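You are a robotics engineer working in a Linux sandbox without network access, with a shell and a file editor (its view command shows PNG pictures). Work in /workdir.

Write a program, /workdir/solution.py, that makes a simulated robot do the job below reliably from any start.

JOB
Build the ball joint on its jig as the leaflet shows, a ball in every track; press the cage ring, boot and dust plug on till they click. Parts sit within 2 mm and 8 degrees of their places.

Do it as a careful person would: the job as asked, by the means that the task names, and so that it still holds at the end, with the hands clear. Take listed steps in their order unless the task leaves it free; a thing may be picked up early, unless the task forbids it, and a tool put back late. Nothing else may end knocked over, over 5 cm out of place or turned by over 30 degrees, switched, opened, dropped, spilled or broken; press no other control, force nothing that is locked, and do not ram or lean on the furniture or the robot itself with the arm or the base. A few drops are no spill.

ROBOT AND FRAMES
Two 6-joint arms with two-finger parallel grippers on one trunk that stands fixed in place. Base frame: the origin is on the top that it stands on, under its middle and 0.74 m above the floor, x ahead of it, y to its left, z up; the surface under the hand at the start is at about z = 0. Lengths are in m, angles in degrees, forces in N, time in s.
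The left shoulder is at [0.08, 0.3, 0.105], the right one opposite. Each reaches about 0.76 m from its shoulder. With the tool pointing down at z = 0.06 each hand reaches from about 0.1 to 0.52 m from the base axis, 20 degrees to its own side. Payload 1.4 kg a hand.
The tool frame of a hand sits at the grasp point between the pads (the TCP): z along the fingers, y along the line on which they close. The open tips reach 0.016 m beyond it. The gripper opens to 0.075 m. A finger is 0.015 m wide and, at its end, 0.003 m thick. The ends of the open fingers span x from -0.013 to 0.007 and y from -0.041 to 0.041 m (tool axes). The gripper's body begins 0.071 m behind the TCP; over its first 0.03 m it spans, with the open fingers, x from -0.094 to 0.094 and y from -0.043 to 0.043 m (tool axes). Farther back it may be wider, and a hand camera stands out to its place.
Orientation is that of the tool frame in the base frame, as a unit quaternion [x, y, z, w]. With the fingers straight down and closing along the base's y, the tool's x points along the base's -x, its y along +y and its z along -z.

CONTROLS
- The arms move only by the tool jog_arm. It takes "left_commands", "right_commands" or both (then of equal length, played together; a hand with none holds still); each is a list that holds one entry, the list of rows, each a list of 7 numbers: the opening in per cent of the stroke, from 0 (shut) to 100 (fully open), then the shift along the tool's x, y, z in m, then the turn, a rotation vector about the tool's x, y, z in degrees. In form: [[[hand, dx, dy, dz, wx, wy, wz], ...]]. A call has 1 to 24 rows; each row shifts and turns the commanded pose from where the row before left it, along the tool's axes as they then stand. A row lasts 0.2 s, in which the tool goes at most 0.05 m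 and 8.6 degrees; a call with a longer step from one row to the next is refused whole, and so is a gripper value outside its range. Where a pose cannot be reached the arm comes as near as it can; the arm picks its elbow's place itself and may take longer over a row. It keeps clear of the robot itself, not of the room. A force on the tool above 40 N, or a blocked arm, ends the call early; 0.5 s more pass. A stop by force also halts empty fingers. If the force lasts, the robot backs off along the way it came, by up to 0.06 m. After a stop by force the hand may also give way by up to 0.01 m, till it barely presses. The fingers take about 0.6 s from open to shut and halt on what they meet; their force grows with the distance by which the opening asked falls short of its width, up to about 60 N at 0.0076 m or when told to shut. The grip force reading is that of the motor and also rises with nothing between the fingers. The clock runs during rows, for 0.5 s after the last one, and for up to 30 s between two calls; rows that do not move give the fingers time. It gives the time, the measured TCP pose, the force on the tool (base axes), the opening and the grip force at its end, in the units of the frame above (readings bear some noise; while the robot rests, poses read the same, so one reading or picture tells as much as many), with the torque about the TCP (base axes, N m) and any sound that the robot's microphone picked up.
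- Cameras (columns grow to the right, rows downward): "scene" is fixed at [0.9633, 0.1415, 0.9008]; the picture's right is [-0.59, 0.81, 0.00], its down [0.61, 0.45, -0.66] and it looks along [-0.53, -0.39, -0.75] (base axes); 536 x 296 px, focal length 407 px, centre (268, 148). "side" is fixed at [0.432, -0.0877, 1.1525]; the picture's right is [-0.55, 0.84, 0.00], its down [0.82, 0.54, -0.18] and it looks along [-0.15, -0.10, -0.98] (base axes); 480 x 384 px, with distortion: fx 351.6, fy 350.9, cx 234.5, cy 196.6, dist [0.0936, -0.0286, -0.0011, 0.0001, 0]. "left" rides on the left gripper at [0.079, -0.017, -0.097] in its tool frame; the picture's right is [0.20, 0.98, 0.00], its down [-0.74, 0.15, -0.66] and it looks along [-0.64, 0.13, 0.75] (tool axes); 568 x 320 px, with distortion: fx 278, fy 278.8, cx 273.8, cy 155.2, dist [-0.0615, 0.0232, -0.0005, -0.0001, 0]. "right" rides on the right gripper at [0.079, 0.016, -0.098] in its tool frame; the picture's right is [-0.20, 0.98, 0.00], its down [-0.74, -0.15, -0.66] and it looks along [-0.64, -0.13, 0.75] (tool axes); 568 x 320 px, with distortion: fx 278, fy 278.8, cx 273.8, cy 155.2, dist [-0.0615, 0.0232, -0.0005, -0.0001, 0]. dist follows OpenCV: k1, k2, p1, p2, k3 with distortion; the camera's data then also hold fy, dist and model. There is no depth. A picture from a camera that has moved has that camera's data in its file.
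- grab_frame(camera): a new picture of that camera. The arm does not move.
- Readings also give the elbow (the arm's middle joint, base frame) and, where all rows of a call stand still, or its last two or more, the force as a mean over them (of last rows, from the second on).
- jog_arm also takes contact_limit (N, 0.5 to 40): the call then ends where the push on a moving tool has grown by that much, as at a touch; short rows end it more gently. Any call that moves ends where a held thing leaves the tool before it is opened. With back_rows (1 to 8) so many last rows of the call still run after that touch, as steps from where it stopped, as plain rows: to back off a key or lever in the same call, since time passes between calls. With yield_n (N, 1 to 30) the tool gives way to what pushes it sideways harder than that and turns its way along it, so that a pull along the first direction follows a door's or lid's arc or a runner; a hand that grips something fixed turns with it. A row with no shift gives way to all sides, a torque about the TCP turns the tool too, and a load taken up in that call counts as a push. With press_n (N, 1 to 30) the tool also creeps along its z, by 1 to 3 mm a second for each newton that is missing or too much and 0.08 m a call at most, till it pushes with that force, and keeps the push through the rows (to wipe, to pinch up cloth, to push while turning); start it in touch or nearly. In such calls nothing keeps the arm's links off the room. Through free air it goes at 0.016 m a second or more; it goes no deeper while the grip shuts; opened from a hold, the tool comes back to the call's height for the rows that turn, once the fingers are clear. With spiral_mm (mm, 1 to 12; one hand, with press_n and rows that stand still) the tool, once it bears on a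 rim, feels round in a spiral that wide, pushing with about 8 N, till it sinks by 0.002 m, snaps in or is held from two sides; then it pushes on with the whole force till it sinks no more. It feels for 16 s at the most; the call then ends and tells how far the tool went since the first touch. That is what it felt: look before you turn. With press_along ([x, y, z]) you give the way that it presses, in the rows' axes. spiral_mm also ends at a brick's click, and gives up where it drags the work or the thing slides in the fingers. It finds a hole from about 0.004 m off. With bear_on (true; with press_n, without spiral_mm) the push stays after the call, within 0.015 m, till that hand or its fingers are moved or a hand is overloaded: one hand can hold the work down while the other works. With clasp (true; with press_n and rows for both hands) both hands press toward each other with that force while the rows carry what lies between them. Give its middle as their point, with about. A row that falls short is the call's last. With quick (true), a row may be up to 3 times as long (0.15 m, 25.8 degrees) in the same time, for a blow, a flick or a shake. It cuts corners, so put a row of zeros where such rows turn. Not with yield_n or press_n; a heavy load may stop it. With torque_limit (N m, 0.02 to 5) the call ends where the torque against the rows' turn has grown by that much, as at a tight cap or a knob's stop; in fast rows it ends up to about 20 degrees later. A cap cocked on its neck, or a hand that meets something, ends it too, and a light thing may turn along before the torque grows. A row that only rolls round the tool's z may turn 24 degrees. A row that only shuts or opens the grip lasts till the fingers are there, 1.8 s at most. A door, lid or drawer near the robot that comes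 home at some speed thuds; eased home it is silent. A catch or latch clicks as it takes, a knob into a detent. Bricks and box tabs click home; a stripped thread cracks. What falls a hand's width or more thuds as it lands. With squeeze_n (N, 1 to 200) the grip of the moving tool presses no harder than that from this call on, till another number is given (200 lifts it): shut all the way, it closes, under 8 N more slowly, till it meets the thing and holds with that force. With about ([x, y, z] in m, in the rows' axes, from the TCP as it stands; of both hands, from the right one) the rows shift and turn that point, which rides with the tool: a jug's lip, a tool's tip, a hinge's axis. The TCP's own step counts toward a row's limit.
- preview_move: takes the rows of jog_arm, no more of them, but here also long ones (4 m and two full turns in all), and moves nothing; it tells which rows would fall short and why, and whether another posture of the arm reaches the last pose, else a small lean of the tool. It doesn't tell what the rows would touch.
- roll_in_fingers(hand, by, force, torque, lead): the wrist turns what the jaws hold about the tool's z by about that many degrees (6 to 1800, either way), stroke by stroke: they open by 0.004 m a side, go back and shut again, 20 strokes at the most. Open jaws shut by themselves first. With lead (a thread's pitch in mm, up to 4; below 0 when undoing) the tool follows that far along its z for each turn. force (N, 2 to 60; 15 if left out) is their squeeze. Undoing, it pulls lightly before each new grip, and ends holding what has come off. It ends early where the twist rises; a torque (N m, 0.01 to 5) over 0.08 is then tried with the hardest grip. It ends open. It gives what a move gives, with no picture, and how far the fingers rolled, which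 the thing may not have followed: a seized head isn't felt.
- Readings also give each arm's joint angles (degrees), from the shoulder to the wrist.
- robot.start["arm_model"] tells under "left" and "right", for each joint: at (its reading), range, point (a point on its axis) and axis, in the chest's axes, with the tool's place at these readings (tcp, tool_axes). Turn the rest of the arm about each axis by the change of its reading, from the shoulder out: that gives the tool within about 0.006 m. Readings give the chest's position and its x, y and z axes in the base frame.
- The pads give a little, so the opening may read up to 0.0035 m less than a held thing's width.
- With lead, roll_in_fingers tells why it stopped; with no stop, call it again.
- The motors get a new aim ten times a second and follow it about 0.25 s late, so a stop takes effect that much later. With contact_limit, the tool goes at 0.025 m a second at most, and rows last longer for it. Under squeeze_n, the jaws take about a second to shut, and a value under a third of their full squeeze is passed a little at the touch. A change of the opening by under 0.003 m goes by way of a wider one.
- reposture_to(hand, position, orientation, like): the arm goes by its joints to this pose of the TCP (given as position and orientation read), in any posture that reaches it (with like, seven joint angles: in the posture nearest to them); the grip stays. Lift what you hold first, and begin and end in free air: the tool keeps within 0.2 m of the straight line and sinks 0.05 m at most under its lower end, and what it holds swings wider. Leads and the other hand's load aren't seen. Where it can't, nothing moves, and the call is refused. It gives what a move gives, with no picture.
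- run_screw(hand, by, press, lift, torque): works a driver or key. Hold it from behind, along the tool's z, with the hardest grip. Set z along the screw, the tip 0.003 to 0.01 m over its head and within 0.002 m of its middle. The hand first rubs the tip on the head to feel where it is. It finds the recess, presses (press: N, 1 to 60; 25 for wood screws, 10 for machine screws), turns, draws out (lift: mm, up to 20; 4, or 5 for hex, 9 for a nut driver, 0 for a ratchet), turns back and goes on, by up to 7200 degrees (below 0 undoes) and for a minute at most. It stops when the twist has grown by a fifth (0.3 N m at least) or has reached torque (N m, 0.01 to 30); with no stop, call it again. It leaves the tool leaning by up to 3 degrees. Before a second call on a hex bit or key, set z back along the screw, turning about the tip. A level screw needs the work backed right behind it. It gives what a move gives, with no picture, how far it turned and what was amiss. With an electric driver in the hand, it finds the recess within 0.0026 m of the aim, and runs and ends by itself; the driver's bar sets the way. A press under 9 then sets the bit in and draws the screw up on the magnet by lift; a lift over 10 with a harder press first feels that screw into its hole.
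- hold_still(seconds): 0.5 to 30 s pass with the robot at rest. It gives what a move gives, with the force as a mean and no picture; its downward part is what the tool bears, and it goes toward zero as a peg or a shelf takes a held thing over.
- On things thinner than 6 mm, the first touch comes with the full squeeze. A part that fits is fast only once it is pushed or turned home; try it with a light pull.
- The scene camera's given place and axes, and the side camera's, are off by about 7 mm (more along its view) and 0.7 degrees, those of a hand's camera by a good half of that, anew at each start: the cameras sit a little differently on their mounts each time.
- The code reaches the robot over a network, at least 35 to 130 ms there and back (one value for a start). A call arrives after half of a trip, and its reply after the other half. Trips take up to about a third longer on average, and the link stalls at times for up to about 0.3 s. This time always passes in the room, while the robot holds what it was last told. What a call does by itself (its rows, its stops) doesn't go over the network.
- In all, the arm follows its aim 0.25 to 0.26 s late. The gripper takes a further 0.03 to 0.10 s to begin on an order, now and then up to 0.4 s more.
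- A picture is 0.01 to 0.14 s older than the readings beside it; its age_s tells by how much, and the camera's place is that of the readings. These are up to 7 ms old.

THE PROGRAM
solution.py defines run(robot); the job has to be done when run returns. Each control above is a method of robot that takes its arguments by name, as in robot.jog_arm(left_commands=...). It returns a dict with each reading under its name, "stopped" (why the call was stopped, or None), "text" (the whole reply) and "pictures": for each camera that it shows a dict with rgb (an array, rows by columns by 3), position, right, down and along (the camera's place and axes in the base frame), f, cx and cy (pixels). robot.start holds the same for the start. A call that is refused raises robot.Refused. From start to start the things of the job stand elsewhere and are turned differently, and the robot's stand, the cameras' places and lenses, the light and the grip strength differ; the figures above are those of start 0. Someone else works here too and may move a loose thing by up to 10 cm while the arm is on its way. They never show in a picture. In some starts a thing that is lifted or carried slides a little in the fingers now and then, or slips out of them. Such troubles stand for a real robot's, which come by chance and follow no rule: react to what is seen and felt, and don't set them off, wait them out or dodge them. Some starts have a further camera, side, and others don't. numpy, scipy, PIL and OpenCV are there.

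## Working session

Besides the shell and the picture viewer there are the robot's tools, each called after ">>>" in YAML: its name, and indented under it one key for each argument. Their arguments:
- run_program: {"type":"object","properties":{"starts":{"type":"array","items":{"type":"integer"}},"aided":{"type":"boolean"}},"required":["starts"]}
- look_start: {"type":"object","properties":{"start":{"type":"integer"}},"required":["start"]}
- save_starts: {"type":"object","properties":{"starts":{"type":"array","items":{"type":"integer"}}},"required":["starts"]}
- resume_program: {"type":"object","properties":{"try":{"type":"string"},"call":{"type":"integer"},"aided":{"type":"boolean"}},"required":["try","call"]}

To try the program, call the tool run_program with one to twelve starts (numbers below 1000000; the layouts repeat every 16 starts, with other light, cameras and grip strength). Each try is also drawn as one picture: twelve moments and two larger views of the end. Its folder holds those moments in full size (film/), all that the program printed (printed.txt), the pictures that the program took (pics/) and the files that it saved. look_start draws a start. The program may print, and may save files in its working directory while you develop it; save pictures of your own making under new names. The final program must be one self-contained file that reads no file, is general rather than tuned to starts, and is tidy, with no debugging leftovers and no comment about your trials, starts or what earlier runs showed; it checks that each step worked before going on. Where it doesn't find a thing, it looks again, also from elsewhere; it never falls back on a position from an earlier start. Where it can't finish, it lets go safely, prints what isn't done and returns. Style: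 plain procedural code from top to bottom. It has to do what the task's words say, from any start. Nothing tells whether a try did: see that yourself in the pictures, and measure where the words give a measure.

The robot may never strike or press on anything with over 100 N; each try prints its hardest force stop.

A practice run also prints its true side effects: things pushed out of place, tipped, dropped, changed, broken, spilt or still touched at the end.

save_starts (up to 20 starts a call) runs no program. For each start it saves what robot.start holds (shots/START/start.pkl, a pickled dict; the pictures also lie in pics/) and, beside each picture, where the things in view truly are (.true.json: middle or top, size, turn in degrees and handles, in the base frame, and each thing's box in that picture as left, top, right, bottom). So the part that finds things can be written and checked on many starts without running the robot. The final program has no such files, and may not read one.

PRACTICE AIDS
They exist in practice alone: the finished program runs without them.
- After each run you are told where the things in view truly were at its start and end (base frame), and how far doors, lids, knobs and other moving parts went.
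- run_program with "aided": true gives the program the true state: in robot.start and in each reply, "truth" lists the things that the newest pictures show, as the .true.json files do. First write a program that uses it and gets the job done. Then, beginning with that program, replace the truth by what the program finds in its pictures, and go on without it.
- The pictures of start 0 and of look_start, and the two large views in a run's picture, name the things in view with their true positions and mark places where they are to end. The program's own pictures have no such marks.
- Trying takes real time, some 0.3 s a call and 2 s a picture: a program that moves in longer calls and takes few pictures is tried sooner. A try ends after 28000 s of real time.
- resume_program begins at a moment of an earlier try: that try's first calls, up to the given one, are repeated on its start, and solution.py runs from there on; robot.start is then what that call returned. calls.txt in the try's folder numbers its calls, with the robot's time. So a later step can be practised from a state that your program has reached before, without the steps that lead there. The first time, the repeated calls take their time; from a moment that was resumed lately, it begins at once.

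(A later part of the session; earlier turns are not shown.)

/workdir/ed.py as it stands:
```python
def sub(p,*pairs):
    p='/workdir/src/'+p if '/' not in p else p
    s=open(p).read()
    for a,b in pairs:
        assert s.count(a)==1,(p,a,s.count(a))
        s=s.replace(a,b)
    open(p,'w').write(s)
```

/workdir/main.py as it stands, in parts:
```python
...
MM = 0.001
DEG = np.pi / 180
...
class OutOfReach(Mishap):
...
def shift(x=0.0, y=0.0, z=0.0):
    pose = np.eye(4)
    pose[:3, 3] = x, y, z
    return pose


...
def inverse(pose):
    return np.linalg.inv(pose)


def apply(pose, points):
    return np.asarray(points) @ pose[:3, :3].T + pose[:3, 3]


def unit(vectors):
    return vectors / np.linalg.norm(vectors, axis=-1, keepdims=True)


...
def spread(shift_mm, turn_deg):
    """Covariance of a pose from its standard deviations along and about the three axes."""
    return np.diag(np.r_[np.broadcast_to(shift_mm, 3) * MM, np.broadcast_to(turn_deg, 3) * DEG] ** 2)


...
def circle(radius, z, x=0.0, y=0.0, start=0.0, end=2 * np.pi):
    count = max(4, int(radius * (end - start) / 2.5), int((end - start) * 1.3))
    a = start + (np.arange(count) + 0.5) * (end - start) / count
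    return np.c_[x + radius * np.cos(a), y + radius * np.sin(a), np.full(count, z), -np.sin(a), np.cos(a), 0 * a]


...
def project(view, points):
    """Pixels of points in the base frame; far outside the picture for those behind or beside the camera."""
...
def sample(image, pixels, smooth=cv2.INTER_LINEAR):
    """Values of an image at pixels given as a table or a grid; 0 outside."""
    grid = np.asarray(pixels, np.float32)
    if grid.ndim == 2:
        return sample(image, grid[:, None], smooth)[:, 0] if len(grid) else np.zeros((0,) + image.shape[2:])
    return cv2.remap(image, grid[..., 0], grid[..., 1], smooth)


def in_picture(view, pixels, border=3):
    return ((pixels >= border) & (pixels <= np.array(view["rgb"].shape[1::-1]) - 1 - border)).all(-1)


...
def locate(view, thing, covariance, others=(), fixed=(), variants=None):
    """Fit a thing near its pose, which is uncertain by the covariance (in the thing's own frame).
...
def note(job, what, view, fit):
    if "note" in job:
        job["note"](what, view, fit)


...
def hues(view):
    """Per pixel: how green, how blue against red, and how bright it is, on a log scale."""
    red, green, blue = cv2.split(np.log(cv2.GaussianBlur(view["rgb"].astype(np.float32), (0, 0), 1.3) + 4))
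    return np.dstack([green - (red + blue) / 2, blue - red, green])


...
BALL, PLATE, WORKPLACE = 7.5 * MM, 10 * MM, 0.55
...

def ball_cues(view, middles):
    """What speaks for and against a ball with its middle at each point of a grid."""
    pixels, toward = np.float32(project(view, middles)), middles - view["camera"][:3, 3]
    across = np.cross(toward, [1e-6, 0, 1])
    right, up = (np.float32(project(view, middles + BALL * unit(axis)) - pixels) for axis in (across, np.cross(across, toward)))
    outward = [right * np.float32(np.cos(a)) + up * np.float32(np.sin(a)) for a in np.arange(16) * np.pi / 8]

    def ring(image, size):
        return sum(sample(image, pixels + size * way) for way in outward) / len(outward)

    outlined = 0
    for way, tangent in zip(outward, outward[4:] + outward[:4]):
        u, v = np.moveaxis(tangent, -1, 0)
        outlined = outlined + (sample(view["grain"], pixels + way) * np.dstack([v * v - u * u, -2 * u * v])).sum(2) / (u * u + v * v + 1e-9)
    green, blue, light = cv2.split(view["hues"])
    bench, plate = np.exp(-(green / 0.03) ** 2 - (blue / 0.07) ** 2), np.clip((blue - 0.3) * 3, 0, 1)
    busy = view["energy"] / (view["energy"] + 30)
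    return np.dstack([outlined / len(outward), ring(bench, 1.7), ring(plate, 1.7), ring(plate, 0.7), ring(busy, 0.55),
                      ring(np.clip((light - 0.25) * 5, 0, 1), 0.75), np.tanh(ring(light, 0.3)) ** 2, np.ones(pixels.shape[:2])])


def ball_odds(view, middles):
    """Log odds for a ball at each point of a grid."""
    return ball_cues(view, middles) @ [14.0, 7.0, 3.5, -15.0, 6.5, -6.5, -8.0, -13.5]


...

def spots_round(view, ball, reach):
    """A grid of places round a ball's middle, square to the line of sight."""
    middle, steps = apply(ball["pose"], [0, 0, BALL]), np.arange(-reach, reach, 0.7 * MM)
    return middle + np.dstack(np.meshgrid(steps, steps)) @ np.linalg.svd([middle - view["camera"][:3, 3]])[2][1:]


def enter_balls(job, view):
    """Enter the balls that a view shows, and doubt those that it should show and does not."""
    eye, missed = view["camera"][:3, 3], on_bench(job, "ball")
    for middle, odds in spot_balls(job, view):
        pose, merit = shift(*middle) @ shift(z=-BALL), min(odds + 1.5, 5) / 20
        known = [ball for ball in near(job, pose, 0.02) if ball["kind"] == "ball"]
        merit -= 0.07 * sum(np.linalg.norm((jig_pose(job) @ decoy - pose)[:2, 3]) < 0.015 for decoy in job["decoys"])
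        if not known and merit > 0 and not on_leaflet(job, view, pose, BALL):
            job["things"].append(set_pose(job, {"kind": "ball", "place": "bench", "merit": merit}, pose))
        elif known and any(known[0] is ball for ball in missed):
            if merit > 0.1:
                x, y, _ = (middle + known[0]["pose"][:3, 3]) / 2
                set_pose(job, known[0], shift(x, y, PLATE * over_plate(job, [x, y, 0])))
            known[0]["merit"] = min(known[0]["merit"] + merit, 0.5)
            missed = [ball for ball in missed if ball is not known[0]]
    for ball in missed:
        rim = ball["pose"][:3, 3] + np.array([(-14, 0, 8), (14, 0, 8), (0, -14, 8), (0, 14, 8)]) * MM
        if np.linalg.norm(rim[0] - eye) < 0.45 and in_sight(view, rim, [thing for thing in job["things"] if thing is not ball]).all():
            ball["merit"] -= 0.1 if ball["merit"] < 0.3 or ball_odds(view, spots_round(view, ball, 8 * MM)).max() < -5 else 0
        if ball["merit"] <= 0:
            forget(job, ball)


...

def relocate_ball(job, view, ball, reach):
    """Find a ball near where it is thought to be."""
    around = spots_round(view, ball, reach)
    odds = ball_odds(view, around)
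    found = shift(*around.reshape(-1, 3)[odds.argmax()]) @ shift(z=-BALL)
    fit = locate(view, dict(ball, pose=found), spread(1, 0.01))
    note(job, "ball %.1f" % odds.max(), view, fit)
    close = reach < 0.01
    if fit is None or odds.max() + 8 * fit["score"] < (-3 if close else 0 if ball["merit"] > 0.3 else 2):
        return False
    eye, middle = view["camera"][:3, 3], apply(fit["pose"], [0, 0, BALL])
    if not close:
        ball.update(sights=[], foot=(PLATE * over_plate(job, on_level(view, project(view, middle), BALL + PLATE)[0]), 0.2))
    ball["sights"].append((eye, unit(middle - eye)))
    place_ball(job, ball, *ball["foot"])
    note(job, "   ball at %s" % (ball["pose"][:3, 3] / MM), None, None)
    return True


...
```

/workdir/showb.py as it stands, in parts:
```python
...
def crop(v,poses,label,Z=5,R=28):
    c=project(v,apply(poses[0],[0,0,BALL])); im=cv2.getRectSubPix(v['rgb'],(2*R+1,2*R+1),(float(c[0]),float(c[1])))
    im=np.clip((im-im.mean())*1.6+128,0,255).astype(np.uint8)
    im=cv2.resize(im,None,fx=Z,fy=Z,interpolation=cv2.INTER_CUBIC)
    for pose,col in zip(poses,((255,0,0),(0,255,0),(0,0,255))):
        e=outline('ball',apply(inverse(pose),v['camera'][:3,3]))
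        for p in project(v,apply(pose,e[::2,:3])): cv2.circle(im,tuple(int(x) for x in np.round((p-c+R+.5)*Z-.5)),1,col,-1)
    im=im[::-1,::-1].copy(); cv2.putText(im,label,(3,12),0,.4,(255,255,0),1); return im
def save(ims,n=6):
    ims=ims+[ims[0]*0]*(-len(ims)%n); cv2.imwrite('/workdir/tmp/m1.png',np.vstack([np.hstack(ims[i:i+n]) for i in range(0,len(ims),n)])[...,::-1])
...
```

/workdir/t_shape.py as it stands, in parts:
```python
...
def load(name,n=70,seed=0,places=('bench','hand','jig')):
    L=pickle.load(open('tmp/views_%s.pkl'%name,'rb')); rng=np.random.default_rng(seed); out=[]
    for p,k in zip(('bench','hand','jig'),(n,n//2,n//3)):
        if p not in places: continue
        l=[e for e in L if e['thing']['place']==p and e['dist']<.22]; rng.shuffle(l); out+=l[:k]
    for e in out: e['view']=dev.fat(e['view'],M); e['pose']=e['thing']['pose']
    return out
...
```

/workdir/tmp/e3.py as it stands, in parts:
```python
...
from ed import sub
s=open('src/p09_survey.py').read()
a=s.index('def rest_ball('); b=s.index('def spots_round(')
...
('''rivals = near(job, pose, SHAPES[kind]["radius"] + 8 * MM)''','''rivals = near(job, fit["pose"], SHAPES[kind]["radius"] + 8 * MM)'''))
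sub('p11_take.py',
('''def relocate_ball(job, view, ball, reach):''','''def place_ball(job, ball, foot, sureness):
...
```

```bash
cd /workdir && cat t_fine0.py showb.py dev2.py && sed -n 1,80p dev.py
```

```text
import pickle,glob,numpy as np,main as M,dev
from main import *
out=[]
for d in sorted(glob.glob('runs/01[789]_*')+glob.glob('runs/02[01]_*')):
    N=pickle.load(open(d+'/notes.pkl','rb'))
    for i,(w,v,f) in enumerate(N):
        if w.startswith('ball ') and not w.startswith('ball cage') and f is not None:
            if not out: print([t for t in v['truth'] if t['name']=='steel ball'][:1], v.keys())
            out.append((d.split('/')[-1],i,w,v,f))
print(len(out)); pickle.dump(out,open('tmp/fine0.pkl','wb'))
"""showb.py RUN:id ... crops round ball fits"""
import sys,pickle,glob,cv2,numpy as np,main as M,dev
from main import *
def crop(v,poses,label,Z=5,R=28):
    c=project(v,apply(poses[0],[0,0,BALL])); im=cv2.getRectSubPix(v['rgb'],(2*R+1,2*R+1),(float(c[0]),float(c[1])))
    im=np.clip((im-im.mean())*1.6+128,0,255).astype(np.uint8)
    im=cv2.resize(im,None,fx=Z,fy=Z,interpolation=cv2.INTER_CUBIC)
    for pose,col in zip(poses,((255,0,0),(0,255,0),(0,0,255))):
        e=outline('ball',apply(inverse(pose),v['camera'][:3,3]))
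        for p in project(v,apply(pose,e[::2,:3])): cv2.circle(im,tuple(int(x) for x in np.round((p-c+R+.5)*Z-.5)),1,col,-1)
    im=im[::-1,::-1].copy(); cv2.putText(im,label,(3,12),0,.4,(255,255,0),1); return im
def save(ims,n=6):
    ims=ims+[ims[0]*0]*(-len(ims)%n); cv2.imwrite('/workdir/tmp/m1.png',np.vstack([np.hstack(ims[i:i+n]) for i in range(0,len(ims),n)])[...,::-1])
if __name__=='__main__':
    ims=[]
    for a in sys.argv[1:]:
        r,ids=a.split(':'); N=pickle.load(open(glob.glob('/workdir/runs/%s*'%r)[0]+'/notes.pkl','rb'))
        for i in ids.split(','):
            w,v,f=N[int(i)]; ims.append(crop(v,[f['pose']],'%s %s %.2f'%(i,w,f['score'])))
    save(ims)
"""dev run wrapper: logging, notes, pickled job for resuming"""
import sys,pickle,traceback,time,numpy as np,main as M,dev
from main import *
NAME={'steel ball':'ball','rubber boot':'boot'}
def wrap_run(robot,body,resume=None):
    R=dev.Proxy(robot); notes=[]; sys.stdout=open('out.txt','w',buffering=1); snaps={}
    if resume:
        src,n=resume; job=pickle.load(open('/workdir/runs/%s/snaps.pkl'%src,'rb'))[n]; job=pickle.loads(job); base=n
    else: job={'heard':'','released':None,'things':[],'dice':np.random.default_rng(1)}; base=0
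    def truth(kind,pose):
        T=[t for t in (R.truth or []) if NAME.get(t['name'],t['name'])==kind]
        if not T: return ''
        c=apply(pose,[0,0,SHAPES[kind]['height']/2]); t=min(T,key=lambda t:np.linalg.norm(t['centre']-c))
        return 'TRUE c %s d %s yaw %.1f tilt %s'%(np.array(t['centre'])/MM,(c-t['centre'])/MM,wrap(t['yaw']+30,60),t['tilt'])
    def note(what,view=None,fit=None):
        if what=='observe': what+=' '+' '.join('%s%d,%d:%.2f'%(t['kind'][:1] if t['kind']=='ball' else t['kind'][-4:],*(t['pose'][:2,3]/MM),t['merit']) for t in on_bench(job))
        k=what.replace('held ','').replace('mounted ','').replace('perched ','').split(' ')[0:2]; kind=next((x for x in (' '.join(k),k[0]) if x in SHAPES),None)
        print(base+len(R.log),'#%d'%len(notes) if view else '',what,'' if fit is None else '%.2f %d %s y%.1f t%.1f %s'%(fit['score'],fit['points'],fit['pose'][:3,3]/MM,wrap(yaw_of(fit['pose'])/DEG,60),tilt_of(fit['pose'])/DEG,truth(kind,fit['pose']) if kind else ''))
        if view:
            v=dev.slim(view); v.pop('hues',0); v.pop('bare',0); v.update(truth=R.truth,jig=jig_pose(job),things=[dict(t) for t in job['things']],call=base+len(R.log),bench=np.median(job[view['hand']].get('bench samples',[[0,0,0]])[-1500:],0))
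            notes.append((what,v,fit))
    def snap(label):
        n=base+len(R.log); snaps[n]=pickle.dumps({k:v for k,v in job.items() if k not in('robot','note','snap')}); print('SNAP',n,label,'clock',R.log[-1][2].get('clock') if R.log else None)
    job.update(robot=R,note=note,snap=snap)
    try: body(job)
    except Exception: traceback.print_exc(file=sys.stdout); print(traceback.format_exc()[-300:],file=sys.__stdout__)
    finally:
        pickle.dump(snaps,open('snaps.pkl','wb')); pickle.dump(notes,open('notes.pkl','wb'))
        R.log=[(n,k,{a:b for a,b in r.items() if a!='pictures'}) for n,k,r in R.log]; R.save()
"""Development helpers: logging proxy and truth access."""
import pickle, time, sys, zlib, numpy as np
np.set_printoptions(suppress=True, precision=2, linewidth=220)
class Proxy:
    def __init__(s, robot):
        s.robot, s.start, s.Refused, s.log, s.truth = robot, robot.start, robot.Refused, [], robot.start.get('truth')
    def __getattr__(s, name):
        f = getattr(s.robot, name)
        def call(**kw):
            r = f(**kw)
            s.log.append((name, kw, {k: v for k, v in r.items() if k != 'arm_model'}))
            if r.get('truth') is not None: s.truth = r['truth']
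            return r
        return call
    def save(s, name='log.pkl', extra=None):
        pickle.dump(dict(start=s.start, log=s.log, extra=extra), open(name, 'wb'))
def overlay(view, what, fit, M):
    import cv2
    im = view['rgb'].copy(); k = 2
    im = cv2.resize((255 * (im / 255.) ** .8).astype('uint8'), None, fx=k, fy=k, interpolation=cv2.INTER_CUBIC)
    if fit is not None and 'edges' in fit:
        for q in (M.project(view, M.apply(fit['pose'], fit['edges'][:, :3])) + .5) * k - .5:
            cv2.circle(im, (int(q[0] * 8), int(q[1] * 8)), 6, (255, 0, 0), -1, cv2.LINE_AA, 3)
    return im[::-1, ::-1].copy()
def slim(view):
    return {k: v for k, v in view.items() if k not in ('tones', 'energy', 'grain')}
def fat(v, M):
    w = M.make_view(dict(rgb=v['rgb'], f=v['lens'][0, 0], fy=v['lens'][1, 1], cx=v['lens'][0, 2], cy=v['lens'][1, 2], dist=v['distortion']), v['camera'])
    w.update(v); return w
```

```bash
cd /workdir && cat > t_fine1.py <<'E'
import pickle,sys,numpy as np,main as M,dev
from main import *
from showb import crop,save
D=pickle.load(open('tmp/fine0.pkl','rb'))
rng=np.random.default_rng(int(sys.argv[1]))
ims=[]
for k in sorted(rng.choice(len(D),24,replace=False)):
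    r,i,w,v,f=D[k]
    d=np.linalg.norm(apply(f['pose'],[0,0,BALL])-v['camera'][:3,3])
    ims.append(crop(v,[f['pose']],'%d %s %.2f d%.0f'%(k,w,f['score'],d*1000),Z=4))
save(ims)
print([t for t in D[0][3]['truth'] if 'ball'in t['name'] or 'jig' in t['name']])
E
python3 t_fine1.py 0
```

```text
[{'name': 'ball cage', 'centre': [0.33, -0.017, 0.034], 'size': [0.056, 0.056, 0.018], 'yaw': 60.0, 'tilt': 0, 'foot_top_z': [0.025, 0.044]}, {'name': 'steel ball', 'centre': [0.268, -0.021, 0.018], 'size': [0.015, 0.015, 0.015], 'yaw': -158.0, 'tilt': 0, 'foot_top_z': [0.01, 0.025]}, {'name': 'steel ball', 'centre': [0.297, -0.145, 0.008], 'size': [0.015, 0.015, 0.015], 'yaw': 9.0, 'tilt': 0, 'foot_top_z': [0.0, 0.015]}, {'name': 'steel ball', 'centre': [0.637, -0.135, 0.008], 'size': [0.015, 0.015, 0.015], 'yaw': 61.0, 'tilt': 0, 'foot_top_z': [0.0, 0.015]}, {'name': 'ball holder', 'centre': [0.565, -0.037, 0.005], 'size': [0.072, 0.104, 0.01], 'yaw': 0.0, 'tilt': 0, 'foot_top_z': [0.0, 0.01]}]
```

View /workdir/tmp/m1.png

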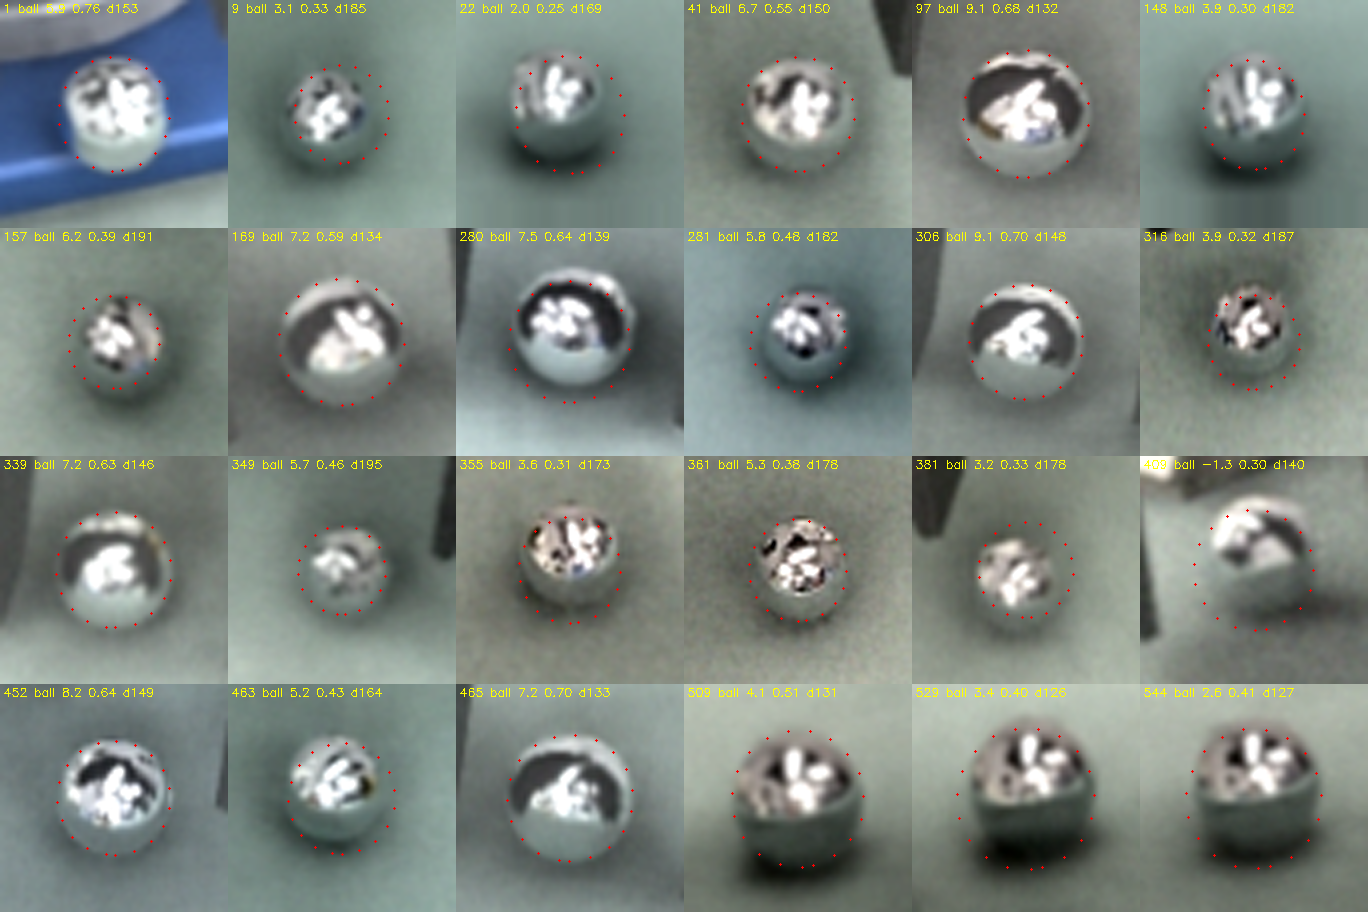

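```bash
cd /workdir && cat > t_fine2.py <<'E'
import pickle,sys,numpy as np,main as M,dev,cv2
from main import *
from showb import save
D=pickle.load(open('tmp/fine0.pkl','rb'))
CELL=0.35*MM; N=60
def frame(v,middle):
    toward=unit(v['camera'][:3,3]-middle); right=unit(np.cross([1e-6,0,1],toward)); up=np.cross(toward,right)
    return right,up,toward
def patch(v,middle):
    right,up,toward=frame(v,middle); s=np.arange(-N,N+1)*CELL
    u,w=np.meshgrid(s,-s); g=middle+u[...,None]*right+w[...,None]*up
    return g,project(v,g)
out=[]
for k,(r,i,w,v,f) in enumerate(D):
    v=dev.fat(v,M); h=hues(v)-np.float32(v['bench'])
    middle=apply(f['pose'],[0,0,BALL]); g,px=patch(v,middle)
    T=[t for t in v['truth'] if t['name']=='steel ball']
    t=min(T,key=lambda t:np.linalg.norm(t['centre']-middle)) if T else None
    right,up,toward=frame(v,middle)
    tr=None
    if t is not None:
        d=np.array(t['centre'])-[0,0,.0005]-v['camera'][:3,3]; d=v['camera'][:3,3]+d*np.dot(middle-v['camera'][:3,3],toward)/np.dot(d,toward)-middle
        tr=np.array([d@right,d@up])/MM
    out.append(dict(k=k,run=r,i=i,what=w,score=f['score'],rgb=sample(v['rgb'],px,cv2.INTER_CUBIC),tones=sample(v['tones'],px,cv2.INTER_CUBIC),energy=sample(v['energy'],px),hues=sample(h,px),
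        fingers=sample(np.float32(v['fingers']),px),inpic=in_picture(v,px,1),elev=np.arcsin(toward[2]),dist=np.linalg.norm(middle-v['camera'][:3,3]),tr=tr,z=None if t is None else t['centre'][2]))
pickle.dump(out,open('tmp/fine1.pkl','wb'))
tr=np.array([o['tr'] for o in out if o['tr'] is not None]); ok=np.linalg.norm(tr,axis=1)<8
print(len(tr),ok.sum(),np.median(tr[ok],0),tr[ok].std(0))
import collections
for r in sorted(set(o['run'] for o in out)):
    a=np.array([o['tr'] for o in out if o['run']==r and o['tr'] is not None and np.linalg.norm(o['tr'])<8])
    if len(a): print(r,len(a),np.median(a,0),a.std(0))
print(np.percentile([o['elev']/DEG for o in out],[0,5,25,50,75,95,100]))
E
python3 t_fine2.py
```

```text
570 240 [-0.31  0.01] [3.88 3.92]
017_start0 11 [ 4.34 -1.74] [1.36 1.91]
017_start14 3 [-5.43  1.45] [0.83 0.99]
017_start6 2 [-1.91  6.76] [0.24 0.53]
018_start14 4 [ 1.18 -0.63] [5.64 3.98]
018_start2 11 [-1.93 -6.04] [3.88 3.97]
018_start4 18 [2.06 3.92] [3.85 3.3 ]
019_start1 18 [ 0.15 -2.86] [2.  0.9]
019_start10 12 [-0.99 -5.17] [2.46 4.52]
019_start11 17 [-0.97  2.3 ] [3.7  2.54]
019_start2 12 [-2.04 -5.04] [3.43 3.45]
019_start4 17 [3.05 3.62] [3.83 2.81]
019_start5 11 [6.29 2.48] [4.21 2.18]
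019_start8 17 [ 1.76 -3.4 ] [2.37 1.24]
019_start9 19 [-4.75 -0.75] [1.42 2.92]
020_start10 9 [-0.72 -4.71] [3.03 5.04]
020_start11 17 [-0.43  2.15] [2.79 3.37]
020_start23 19 [-0.61  1.95] [2.44 1.55]
020_start28 10 [-6.96  1.9 ] [4.11 3.4 ]
020_start29 1 [ 4.41 -6.38] [0. 0.]
020_start31 8 [ 1.07 -3.03] [2.58 3.71]
021_start31 4 [ 1.4  -4.03] [2.44 1.55]
[ 9.73 19.99 43.09 52.34 58.8  66.29 79.24]
```

```bash
cd /workdir && head -30 t_lay2.py && python3 - <<'E'
import pickle,numpy as np
D=pickle.load(open('/workdir/tmp/fine0.pkl','rb'))
import collections
print(collections.Counter(t['name'] for d in D for t in d[3]['truth']))
for d in D[::60]:
    print(d[0],[t for t in d[3]['truth'] if 'jig' in t['name'] or 'outer' in t['name']], d[3]['jig'][:2,3], np.degrees(np.arctan2(d[3]['jig'][1,0],d[3]['jig'][0,0])))
E
```

```text
from t_layout import *
from main import *
J={0:(.330,-.017,90),1:(.292,-.175,45),4:(.221,-.104,45),14:(.2215,-.175,45),3:(.174,.221,135),2:(.283,.271,0),6:(.283,.17,0),10:(.283,.07,0)}
for a,b in ((8,0),(15,0),(5,2),(7,2),(9,6),(11,6),(13,6),(12,10)): J[a]=J[b]
def jig(s): return shift(*J[s][:2])@turn('z',J[s][2]*DEG)
PARTS=('outer race','ball cage','inner race','steel ball','cage ring','rubber boot','dust plug')
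def dist(t,p):
    if t['name'] in PARTS: return np.linalg.norm(p-t['centre'][:2])-t['size'][0]/2
    l=abs(apply(turn('z',-t['yaw']*DEG),np.r_[p-t['centre'][:2],0])[:2])-np.array(t['size'][:2])/2
    return np.linalg.norm(np.maximum(l,0))+min(l.max(),0)
if __name__=='__main__':
  for s in range(16):
    T=things(s); P=jig(s); print(s,'jig r L %.2f R %.2f'%tuple(np.linalg.norm((P[:3,3]-shoulder(h))[:2]) for h in SIDE),end=' | ')
    for t in T:
        if t['name'] in PARTS:
            p=np.array(t['centre'][:2]); g=min((dist(u,p)-t['size'][0]/2,u['name']) for u in T if u is not t)
            l=apply(inverse(P),np.array(t['centre']))/MM; r=[np.linalg.norm(p-shoulder(h)[:2]) for h in SIDE]
            if g[0]<.012 or min(r)>.45 or min(r)<.13 or t['name']=='steel ball' and (t['centre'][2]>.01 or abs(l[:2]).max()<80): print('%s(%.0f,%.0f,z%.0f) r%.2f/%.2f gap%.0f:%s;'%(t['name'].split()[-1],*l,*r,g[0]/MM,g[1].split()[-1]),end=' ')
    print()
Counter({'steel ball': 2959, 'stepped jaw': 1368, 'outer race': 570, 'ball cage': 570, 'inner race': 570, 'cage ring': 570, 'rubber boot': 570, 'dust plug': 570, 'ball holder': 480, 'leaflet': 333, 'roller': 173, 'thumb nut': 91, 'probe cradle': 48, 'roller rest': 10, 'setting ring': 1})
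017_start0 [{'name': 'outer race', 'centre': [0.33, -0.017, 0.033], 'size': [0.08, 0.08, 0.026], 'yaw': -60.0, 'tilt': 0, 'foot_top_z': [0.02, 0.046]}] [ 0.33992767 -0.01113383] 90.93578438169332
017_start14 [{'name': 'outer race', 'centre': [0.222, -0.175, 0.033], 'size': [0.08, 0.08, 0.026], 'yaw': -45.0, 'tilt': 0, 'foot_top_z': [0.02, 0.046]}] [ 0.21442091 -0.18068838] 44.65549591419554
017_start6 [{'name': 'outer race', 'centre': [0.283, 0.17, 0.033], 'size': [0.08, 0.08, 0.026], 'yaw': 90.0, 'tilt': 0, 'foot_top_z': [0.02, 0.046]}] [0.27007708 0.17043728] 0.40208706809428335
018_start2 [{'name': 'outer race', 'centre': [0.283, 0.27, 0.033], 'size': [0.08, 0.08, 0.026], 'yaw': 30.0, 'tilt': 0, 'foot_top_z': [0.02, 0.046]}] [0.2913082  0.26802269] -0.027909695408906136
019_start10 [{'name': 'outer race', 'centre': [0.283, 0.07, 0.033], 'size': [0.08, 0.08, 0.026], 'yaw': 30.0, 'tilt': 0, 'foot_top_z': [0.02, 0.046]}] [0.29228562 0.07140377] -0.22107130957508428
019_start2 [{'name': 'outer race', 'centre': [0.283, 0.27, 0.033], 'size': [0.08, 0.08, 0.026], 'yaw': 30.0, 'tilt': 0, 'foot_top_z': [0.02, 0.046]}] [0.29156669 0.26784279] 0.09119631364125395
019_start8 [{'name': 'outer race', 'centre': [0.33, -0.017, 0.033], 'size': [0.08, 0.08, 0.026], 'yaw': 60.0, 'tilt': 0, 'foot_top_z': [0.02, 0.046]}] [ 0.33521441 -0.01445973] 90.58889846085349
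020_start11 [{'name': 'outer race', 'centre': [0.283, 0.17, 0.033], 'size': [0.08, 0.08, 0.026], 'yaw': 90.0, 'tilt': 0, 'foot_top_z': [0.02, 0.046]}] [0.27999583 0.17244193] 0.5770436208286007
020_start29 [{'name': 'outer race', 'centre': [0.283, 0.17, 0.033], 'size': [0.08, 0.08, 0.026], 'yaw': 150.0, 'tilt': 0, 'foot_top_z': [0.02, 0.046]}] [0.29516712 0.1688881 ] 0.04035544725309713
020_start31 [{'name': 'outer race', 'centre': [0.33, -0.017, 0.033], 'size': [0.08, 0.08, 0.026], 'yaw': 60.0, 'tilt': 0, 'foot_top_z': [0.02, 0.046]}] [0.33660496 0.00321434] 94.04917658860768
```

```bash
cd /workdir && python3 - <<'E'
import re
s=open('t_fine2.py').read()
s=s.replace("from showb import save","from showb import save\nimport t_lay2")
s=s.replace("T=[t for t in v['truth'] if t['name']=='steel ball']","G=v['jig']@inverse(t_lay2.jig(int(r.split('start')[1])%16)); T=[dict(t,centre=apply(G,t['centre'])) for t in v['truth'] if t['name']=='steel ball']")
open('t_fine2.py','w').write(s)
E
python3 t_fine2.py
```

```text
570 493 [-0.8   0.84] [2.01 2.29]
017_start0 28 [-0.55  2.21] [1.87 2.65]
017_start14 20 [-0.35  1.05] [1.36 1.65]
017_start3 18 [1.12 0.82] [1.19 1.5 ]
017_start6 35 [-0.1   0.86] [1.59 1.58]
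018_start0 22 [-0.09  1.85] [1.81 2.93]
018_start14 21 [-0.43  0.36] [1.4  1.31]
018_start2 18 [-1.06 -1.01] [2.16 2.11]
018_start4 21 [-0.3   1.08] [2.36 1.44]
019_start1 18 [-1.57  0.27] [1.19 1.31]
019_start10 18 [-1.8   1.77] [1.82 3.18]
019_start11 22 [-0.94 -0.  ] [2.64 1.74]
019_start2 22 [-0.72  0.03] [1.96 1.85]
019_start4 21 [0.11 1.19] [2.   1.64]
019_start5 21 [-1.56  1.03] [1.52 2.06]
019_start8 18 [-0.82  0.16] [1.   2.01]
019_start9 20 [-1.72 -0.05] [1.4  2.12]
020_start10 16 [-2.    2.45] [1.91 3.38]
020_start11 21 [-0.57  0.63] [2.77 1.19]
020_start23 19 [-0.52  1.04] [1.84 1.79]
020_start28 19 [-0.81 -1.39] [2.24 2.88]
020_start29 18 [-3.99 -1.19] [1.28 2.56]
020_start31 48 [-1.11  1.68] [1.72 2.39]
021_start31 9 [-0.98  2.3 ] [1.6  0.88]
[ 9.73 19.99 43.09 52.34 58.8  66.29 79.24]
```

```bash
cd /workdir && cat > t_fine3.py <<'E'
import pickle,sys,numpy as np,cv2
from main import *
from showb import save
P=pickle.load(open('tmp/fine1.pkl','rb')); CELL=0.35; N=60; R=7.5/CELL
def templates(elev,K=34):
    u,w=np.meshgrid(np.arange(-K,K+1)/R,-np.arange(-K,K+1)/R); r=np.hypot(u,w); f=np.sqrt(np.clip(1-r*r,0,1))
    rise=2*f*(w*np.cos(elev)+f*np.sin(elev))-np.sin(elev)
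    sky=(rise>-0.03)&(r<1)
    return sky,r,u,w
def score(o,W):
    sky,r,u,w=templates(o['elev']); ring=(r<1.5)&~sky
    e=o['energy']; g,b,l=cv2.split(o['hues']); ok=np.float32(o['inpic']&(o['fingers']<.5))
    T=np.float32(sky/sky.sum()-ring/ring.sum())
    busy=e/(e+60)*ok
    c=lambda im,T: cv2.filter2D(np.float32(im),-1,np.float32(T))
    t=o['tones']; gx,gy=cv2.Sobel(t,-1,1,0),cv2.Sobel(t,-1,0,1); wt=e/(e+16)/((gx*gx+gy*gy).sum(2)+1e-3)*ok
    A,B=(gx*gx-gy*gy).sum(2)*wt,2*(gx*gy).sum(2)*wt
    def edge(mask):
        m=cv2.GaussianBlur(np.float32(mask),(0,0),1.0); mx,my=cv2.Sobel(m,-1,1,0),cv2.Sobel(m,-1,0,1); n=np.hypot(mx,my)+1e-9
        return (c(A,(mx*mx-my*my)/n)+c(B,2*mx*my/n))/n.sum()
    F=np.dstack([edge(r<1),edge(sky),c(busy,T),c(np.clip(-g/0.08,0,1)*ok,T)])
    return F@W,F
def best(S,reach=20):
    s=S[N-reach:N+reach+1,N-reach:N+reach+1]; y,x=np.unravel_index(s.argmax(),s.shape); return np.array([x-reach,y-reach])
def draw(o,ps,label,Z=2.3,H=48):
    im=np.float32(o['rgb'][N-H:N+H+1,N-H:N+H+1]); im=np.clip((im-im.mean())*1.6+128,0,255).astype(np.uint8); im=cv2.resize(im,None,fx=Z,fy=Z,interpolation=cv2.INTER_CUBIC)
    for p,col in zip(ps,((255,0,0),(0,255,0),(0,0,255))):
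        for a in np.arange(20)*np.pi/10: cv2.circle(im,tuple(int(round(x)) for x in (H+.5+p+R*np.array([np.cos(a),np.sin(a)]))*Z-.5),1,col,-1)
    cv2.putText(im,label,(3,12),0,.4,(255,255,0),1); return im
if __name__=='__main__':
    rng=np.random.default_rng(int(sys.argv[1])); ims=[]
    for k in sorted(rng.choice(len(P),24,replace=False)):
        o=P[k]; S,F=score(o,[1,.5,.7,.5]); p=best(S)
        ims.append(draw(o,[np.zeros(2),p],'%d e%.0f %s'%(k,o['elev']/DEG,np.round(F[N+p[1],N+p[0]].astype(float),2))))
    save(ims)
E
python3 t_fine3.py 0
```

```text
(no output)
```

View /workdir/tmp/m1.png

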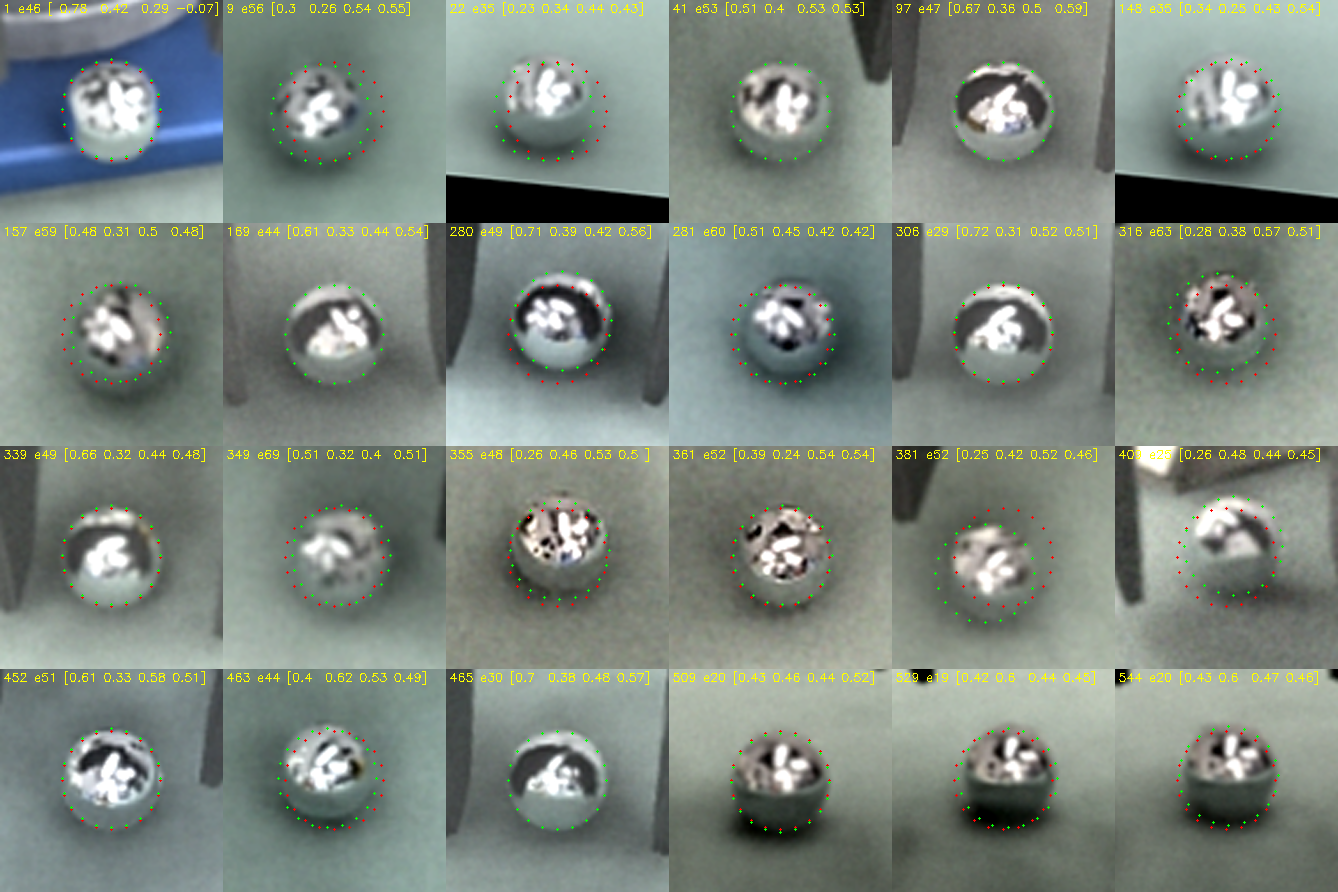

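```bash
cd /workdir && cat > t_fine4.py <<'E'
from t_fine3 import *
import itertools
ok=[o for o in P if o['tr'] is not None and np.linalg.norm(o['tr'])<7]
Fs=[score(o,[1,0,0,0])[1][N-22:N+23,N-22:N+23] for o in ok]
grp=[];g=0
for a,o in enumerate(ok):
    if a and (o['run']!=ok[a-1]['run'] or o['i']-ok[a-1]['i']>1): g+=1
    grp.append(g)
grp=np.array(grp); tr=np.array([o['tr'] for o in ok]); cnt=np.bincount(grp)
def ev(est):
    r=tr-est; m=np.array([r[grp==g].mean(0) for g in grp]); mult=cnt[grp]>1
    d=(r-m)[mult]*np.sqrt(cnt[grp]/(cnt[grp]-1+1e-9))[mult,None]
    return 'mean %s sd %s within sd %s p95 %.2f max %.2f'%(r.mean(0),r.std(0),d.std(0),np.percentile(np.linalg.norm(d,axis=1),95),np.linalg.norm(d,axis=1).max())
np.set_printoptions(precision=2,suppress=True)
print('old',ev(0*tr))
for W in [(1,0,0,0),(0,1,0,0),(0,0,1,0),(0,0,0,1),(1,.5,.7,.5),(1,1,1,1),(.5,.5,1,1),(1,0,1,1),(1,0,2,2),(1,0,3,3),(1,.5,2,2),(1,.5,3,1),(1,.5,1,3),(1,0,3,0),(1,0,0,3),(0,0,1,1),(1,1,4,4)]:
    est=[]
    for F in Fs:
        s=F@W; y,x=np.unravel_index(s.argmax(),s.shape); est.append(((x-22)*CELL,-(y-22)*CELL))
    print(W,ev(np.array(est)))
E
python3 t_fine4.py
```

```text
old mean [-0.69  0.59] sd [1.97 2.2 ] within sd [0.93 1.01] p95 2.61 max 4.53
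(1, 0, 0, 0) mean [-0.66  0.53] sd [1.92 2.38] within sd [0.93 1.3 ] p95 2.92 max 8.16
(0, 1, 0, 0) mean [-0.79  1.77] sd [2.18 2.67] within sd [1.15 1.75] p95 4.30 max 8.01
(0, 0, 1, 0) mean [-0.65  0.13] sd [2.38 2.73] within sd [1.47 1.32] p95 3.19 max 15.18
(0, 0, 0, 1) mean [-0.6  -0.14] sd [2.64 2.94] within sd [2.03 1.82] p95 6.31 max 15.27
(1, 0.5, 0.7, 0.5) mean [-0.64  0.31] sd [1.84 2.09] within sd [0.65 0.69] p95 1.92 max 2.81
(1, 1, 1, 1) mean [-0.62  0.38] sd [1.92 2.15] within sd [0.9  1.03] p95 2.25 max 8.01
(0.5, 0.5, 1, 1) mean [-0.58  0.15] sd [2.2  2.41] within sd [1.26 1.23] p95 3.13 max 9.72
(1, 0, 1, 1) mean [-0.61  0.05] sd [1.97 2.23] within sd [0.94 1.05] p95 2.24 max 7.97
(1, 0, 2, 2) mean [-0.61  0.03] sd [2.32 2.55] within sd [1.37 1.67] p95 4.22 max 16.08
(1, 0, 3, 3) mean [-0.53 -0.01] sd [2.49 2.73] within sd [1.56 1.8 ] p95 6.19 max 16.00
(1, 0.5, 2, 2) mean [-0.6   0.02] sd [2.26 2.46] within sd [1.32 1.43] p95 3.74 max 14.96
(1, 0.5, 3, 1) mean [-0.6   0.24] sd [1.88 2.24] within sd [0.83 1.  ] p95 2.15 max 9.32
(1, 0.5, 1, 3) mean [-0.61 -0.01] sd [2.58 2.88] within sd [2.04 2.3 ] p95 7.46 max 15.91
(1, 0, 3, 0) mean [-0.62  0.27] sd [1.88 2.25] within sd [0.8  0.81] p95 1.91 max 9.02
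(1, 0, 0, 3) mean [-0.63 -0.27] sd [2.67 2.83] within sd [2.13 1.79] p95 6.28 max 15.74
(0, 0, 1, 1) mean [-0.53  0.19] sd [2.65 3.12] within sd [2.07 2.36] p95 7.57 max 16.08
(1, 1, 4, 4) mean [-0.54  0.02] sd [2.51 2.62] within sd [1.51 1.59] p95 5.43 max 15.27
```

```bash
cd /workdir && sed -i 's/^for W in .*/for W in [(1,a,b,c) for a in (0,.4,.8) for b in (.5,1,1.6) for c in (0,.25,.5)]:/' t_fine4.py && python3 t_fine4.py
```

```text
old mean [-0.69  0.59] sd [1.97 2.2 ] within sd [0.93 1.01] p95 2.61 max 4.53
(1, 0, 0.5, 0) mean [-0.66  0.37] sd [1.82 2.18] within sd [0.72 0.82] p95 2.15 max 4.12
(1, 0, 0.5, 0.25) mean [-0.65  0.3 ] sd [1.83 2.13] within sd [0.68 0.75] p95 1.96 max 4.04
(1, 0, 0.5, 0.5) mean [-0.64  0.24] sd [1.83 2.12] within sd [0.68 0.74] p95 1.97 max 3.65
(1, 0, 1, 0) mean [-0.61  0.29] sd [1.81 2.16] within sd [0.68 0.73] p95 1.97 max 2.84
(1, 0, 1, 0.25) mean [-0.62  0.24] sd [1.81 2.14] within sd [0.66 0.7 ] p95 1.83 max 2.84
(1, 0, 1, 0.5) mean [-0.62  0.18] sd [1.82 2.13] within sd [0.68 0.77] p95 1.86 max 6.55
(1, 0, 1.6, 0) mean [-0.62  0.26] sd [1.81 2.17] within sd [0.68 0.71] p95 1.87 max 2.59
(1, 0, 1.6, 0.25) mean [-0.6   0.22] sd [1.81 2.14] within sd [0.66 0.69] p95 1.86 max 2.60
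(1, 0, 1.6, 0.5) mean [-0.61  0.19] sd [1.83 2.13] within sd [0.74 0.76] p95 1.88 max 7.24
(1, 0.4, 0.5, 0) mean [-0.66  0.47] sd [1.86 2.18] within sd [0.72 0.99] p95 2.25 max 7.96
(1, 0.4, 0.5, 0.25) mean [-0.62  0.33] sd [1.83 2.08] within sd [0.66 0.73] p95 2.06 max 2.68
(1, 0.4, 0.5, 0.5) mean [-0.64  0.3 ] sd [1.82 2.08] within sd [0.65 0.7 ] p95 1.85 max 2.68
(1, 0.4, 1, 0) mean [-0.62  0.36] sd [1.84 2.12] within sd [0.69 0.75] p95 2.06 max 2.97
(1, 0.4, 1, 0.25) mean [-0.61  0.31] sd [1.83 2.1 ] within sd [0.65 0.68] p95 1.88 max 2.67
(1, 0.4, 1, 0.5) mean [-0.61  0.27] sd [1.83 2.09] within sd [0.65 0.69] p95 1.91 max 3.40
(1, 0.4, 1.6, 0) mean [-0.62  0.32] sd [1.83 2.13] within sd [0.68 0.72] p95 1.97 max 2.59
(1, 0.4, 1.6, 0.25) mean [-0.61  0.29] sd [1.82 2.11] within sd [0.65 0.69] p95 1.91 max 2.56
(1, 0.4, 1.6, 0.5) mean [-0.61  0.26] sd [1.81 2.11] within sd [0.66 0.71] p95 1.91 max 3.31
(1, 0.8, 0.5, 0) mean [-0.66  0.8 ] sd [1.89 2.25] within sd [0.78 1.21] p95 2.65 max 7.82
(1, 0.8, 0.5, 0.25) mean [-0.69  0.62] sd [1.86 2.22] within sd [0.75 1.13] p95 2.49 max 7.82
(1, 0.8, 0.5, 0.5) mean [-0.67  0.51] sd [1.84 2.15] within sd [0.72 0.97] p95 2.24 max 4.14
(1, 0.8, 1, 0) mean [-0.67  0.61] sd [1.87 2.17] within sd [0.78 1.08] p95 2.48 max 4.14
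(1, 0.8, 1, 0.25) mean [-0.66  0.51] sd [1.86 2.16] within sd [0.73 0.97] p95 2.24 max 4.14
(1, 0.8, 1, 0.5) mean [-0.64  0.43] sd [1.85 2.11] within sd [0.69 0.84] p95 2.07 max 3.60
(1, 0.8, 1.6, 0) mean [-0.66  0.5 ] sd [1.87 2.14] within sd [0.75 0.94] p95 2.31 max 3.53
(1, 0.8, 1.6, 0.25) mean [-0.65  0.42] sd [1.85 2.13] within sd [0.72 0.87] p95 2.18 max 3.53
(1, 0.8, 1.6, 0.5) mean [-0.64  0.38] sd [1.84 2.12] within sd [0.7  0.82] p95 2.09 max 3.53
```

```bash
cd /workdir && python3 - <<'E'
from ed import sub
sub('p11_take.py',('''def relocate_ball(job, view, ball, reach):
    """Find a ball near where it is thought to be."""
    around = spots_round(view, ball, reach)
    odds = ball_odds(view, around)
    found = shift(*around.reshape(-1, 3)[odds.argmax()]) @ shift(z=-BALL)
    fit = locate(view, dict(ball, pose=found), spread(1, 0.01))
    note(job, "ball %.1f" % odds.max(), view, fit)
    close = reach < 0.01
    if fit is None or odds.max() + 8 * fit["score"] < (-3 if close else 0 if ball["merit"] > 0.3 else 2):
        return False
    eye, middle = view["camera"][:3, 3], apply(fit["pose"], [0, 0, BALL])
''','''def centre_ball(view, rough):
    """The exact middle of a ball and how like one it looks: its outline is faint, but it is busy where it mirrors the room."""
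    grid, toward = spots_round(view, rough, 16 * MM, 0.35 * MM), unit(view["camera"][:3, 3] - rough)
    offsets = (grid[13:-13, 13:-13] - rough) / BALL
    facing = np.sqrt(np.clip(1 - (offsets ** 2).sum(2), 0, 1))
    room = 2 * facing * (offsets[..., 2] + facing * toward[2]) > toward[2] - 0.03
    rest = (np.linalg.norm(offsets, axis=2) < 1.5) & ~room
    busy = sample(view["energy"] / (view["energy"] + 60) * ~view["fingers"], project(view, grid))
    inner = slice(33, -33), slice(33, -33)
    likeness = 1.6 * cv2.filter2D(busy, -1, room / room.sum() - rest / rest.sum())[inner] + ball_cues(view, grid[inner], 40)[..., 0]
    return grid[inner].reshape(-1, 3)[likeness.argmax()], likeness.max()


def relocate_ball(job, view, ball, reach):
    """Find a ball near where it is thought to be."""
    around = spots_round(view, apply(ball["pose"], [0, 0, BALL]), reach)
    odds, eye, close = ball_odds(view, around), view["camera"][:3, 3], reach < 0.01
    middle, likeness = centre_ball(view, around.reshape(-1, 3)[odds.argmax()])
    note(job, "ball %.1f" % odds.max(), view, {"pose": shift(*middle) @ shift(z=-BALL), "score": likeness, "points": 0})
    if odds.max() + 8 * likeness < (3 if close else 6 if ball["merit"] > 0.3 else 8):
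        return False
'''))
sub('p09_survey.py',('''def spots_round(view, ball, reach):
    """A grid of places round a ball's middle, square to the line of sight."""
    middle, steps = apply(ball["pose"], [0, 0, BALL]), np.arange(-reach, reach, 0.7 * MM)
''','''def spots_round(view, middle, reach, step=0.7 * MM):
    """A grid of places round a point, square to the line of sight."""
    steps = np.arange(-round(reach / step), round(reach / step) + 1) * step
'''),('spots_round(view, ball, 8 * MM)','spots_round(view, rim.mean(0), 8 * MM)'),
('def ball_cues(view, middles):','def ball_cues(view, middles, count=16):'),
('for a in np.arange(16) * np.pi / 8]','for a in np.arange(count) * 2 * np.pi / count]'),
('outward[4:] + outward[:4]','outward[count // 4:] + outward'))
E
./build.sh; cat > t_fine5.py <<'E'
import pickle,sys,numpy as np,main as M,dev,cv2,time
from main import *
D=pickle.load(open('tmp/fine0.pkl','rb')); P=pickle.load(open('tmp/fine1.pkl','rb'))
R=[];t0=time.time()
for (r,i,w,v,f),o in zip(D,P):
    v=dev.fat(v,M); v['hues']=hues(v)-np.float32(v['bench']); mid=apply(f['pose'],[0,0,BALL])
    around=spots_round(v,mid,6*MM); odds=ball_odds(v,around); m,l=centre_ball(v,around.reshape(-1,3)[odds.argmax()])
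    toward=unit(v['camera'][:3,3]-mid); right=unit(np.cross([1e-6,0,1],toward)); up=np.cross(toward,right)
    R.append((odds.max(),l,f['score'],(m-mid)@right/MM,(m-mid)@up/MM,99 if o['tr'] is None else np.linalg.norm(o['tr'])))
R=np.array(R); print(time.time()-t0); pickle.dump(R,open('tmp/fine5.pkl','wb'))
import matplotlib; matplotlib.use('Agg'); import matplotlib.pyplot as plt
plt.figure(figsize=(9,7)); plt.scatter(R[:,0],R[:,1],c=np.minimum(R[:,5],20),s=14,cmap='jet')
for k,x in enumerate(R):
    if (x[5]>12 and x[0]+8*x[1]>6) or (x[5]<12 and x[0]+8*x[1]<9): plt.text(x[0],x[1],str(k),fontsize=7)
plt.grid(); plt.savefig('tmp/m1.png')
E
python3 t_fine5.py
```

```text
13.111912488937378Traceback (most recent call last):
  File "/workdir/t_fine5.py", line 11, in <module>
    import matplotlib; matplotlib.use('Agg'); import matplotlib.pyplot as plt
    ^^^^^^^^^^^^^^^^^
ModuleNotFoundError: No module named 'matplotlib'
```

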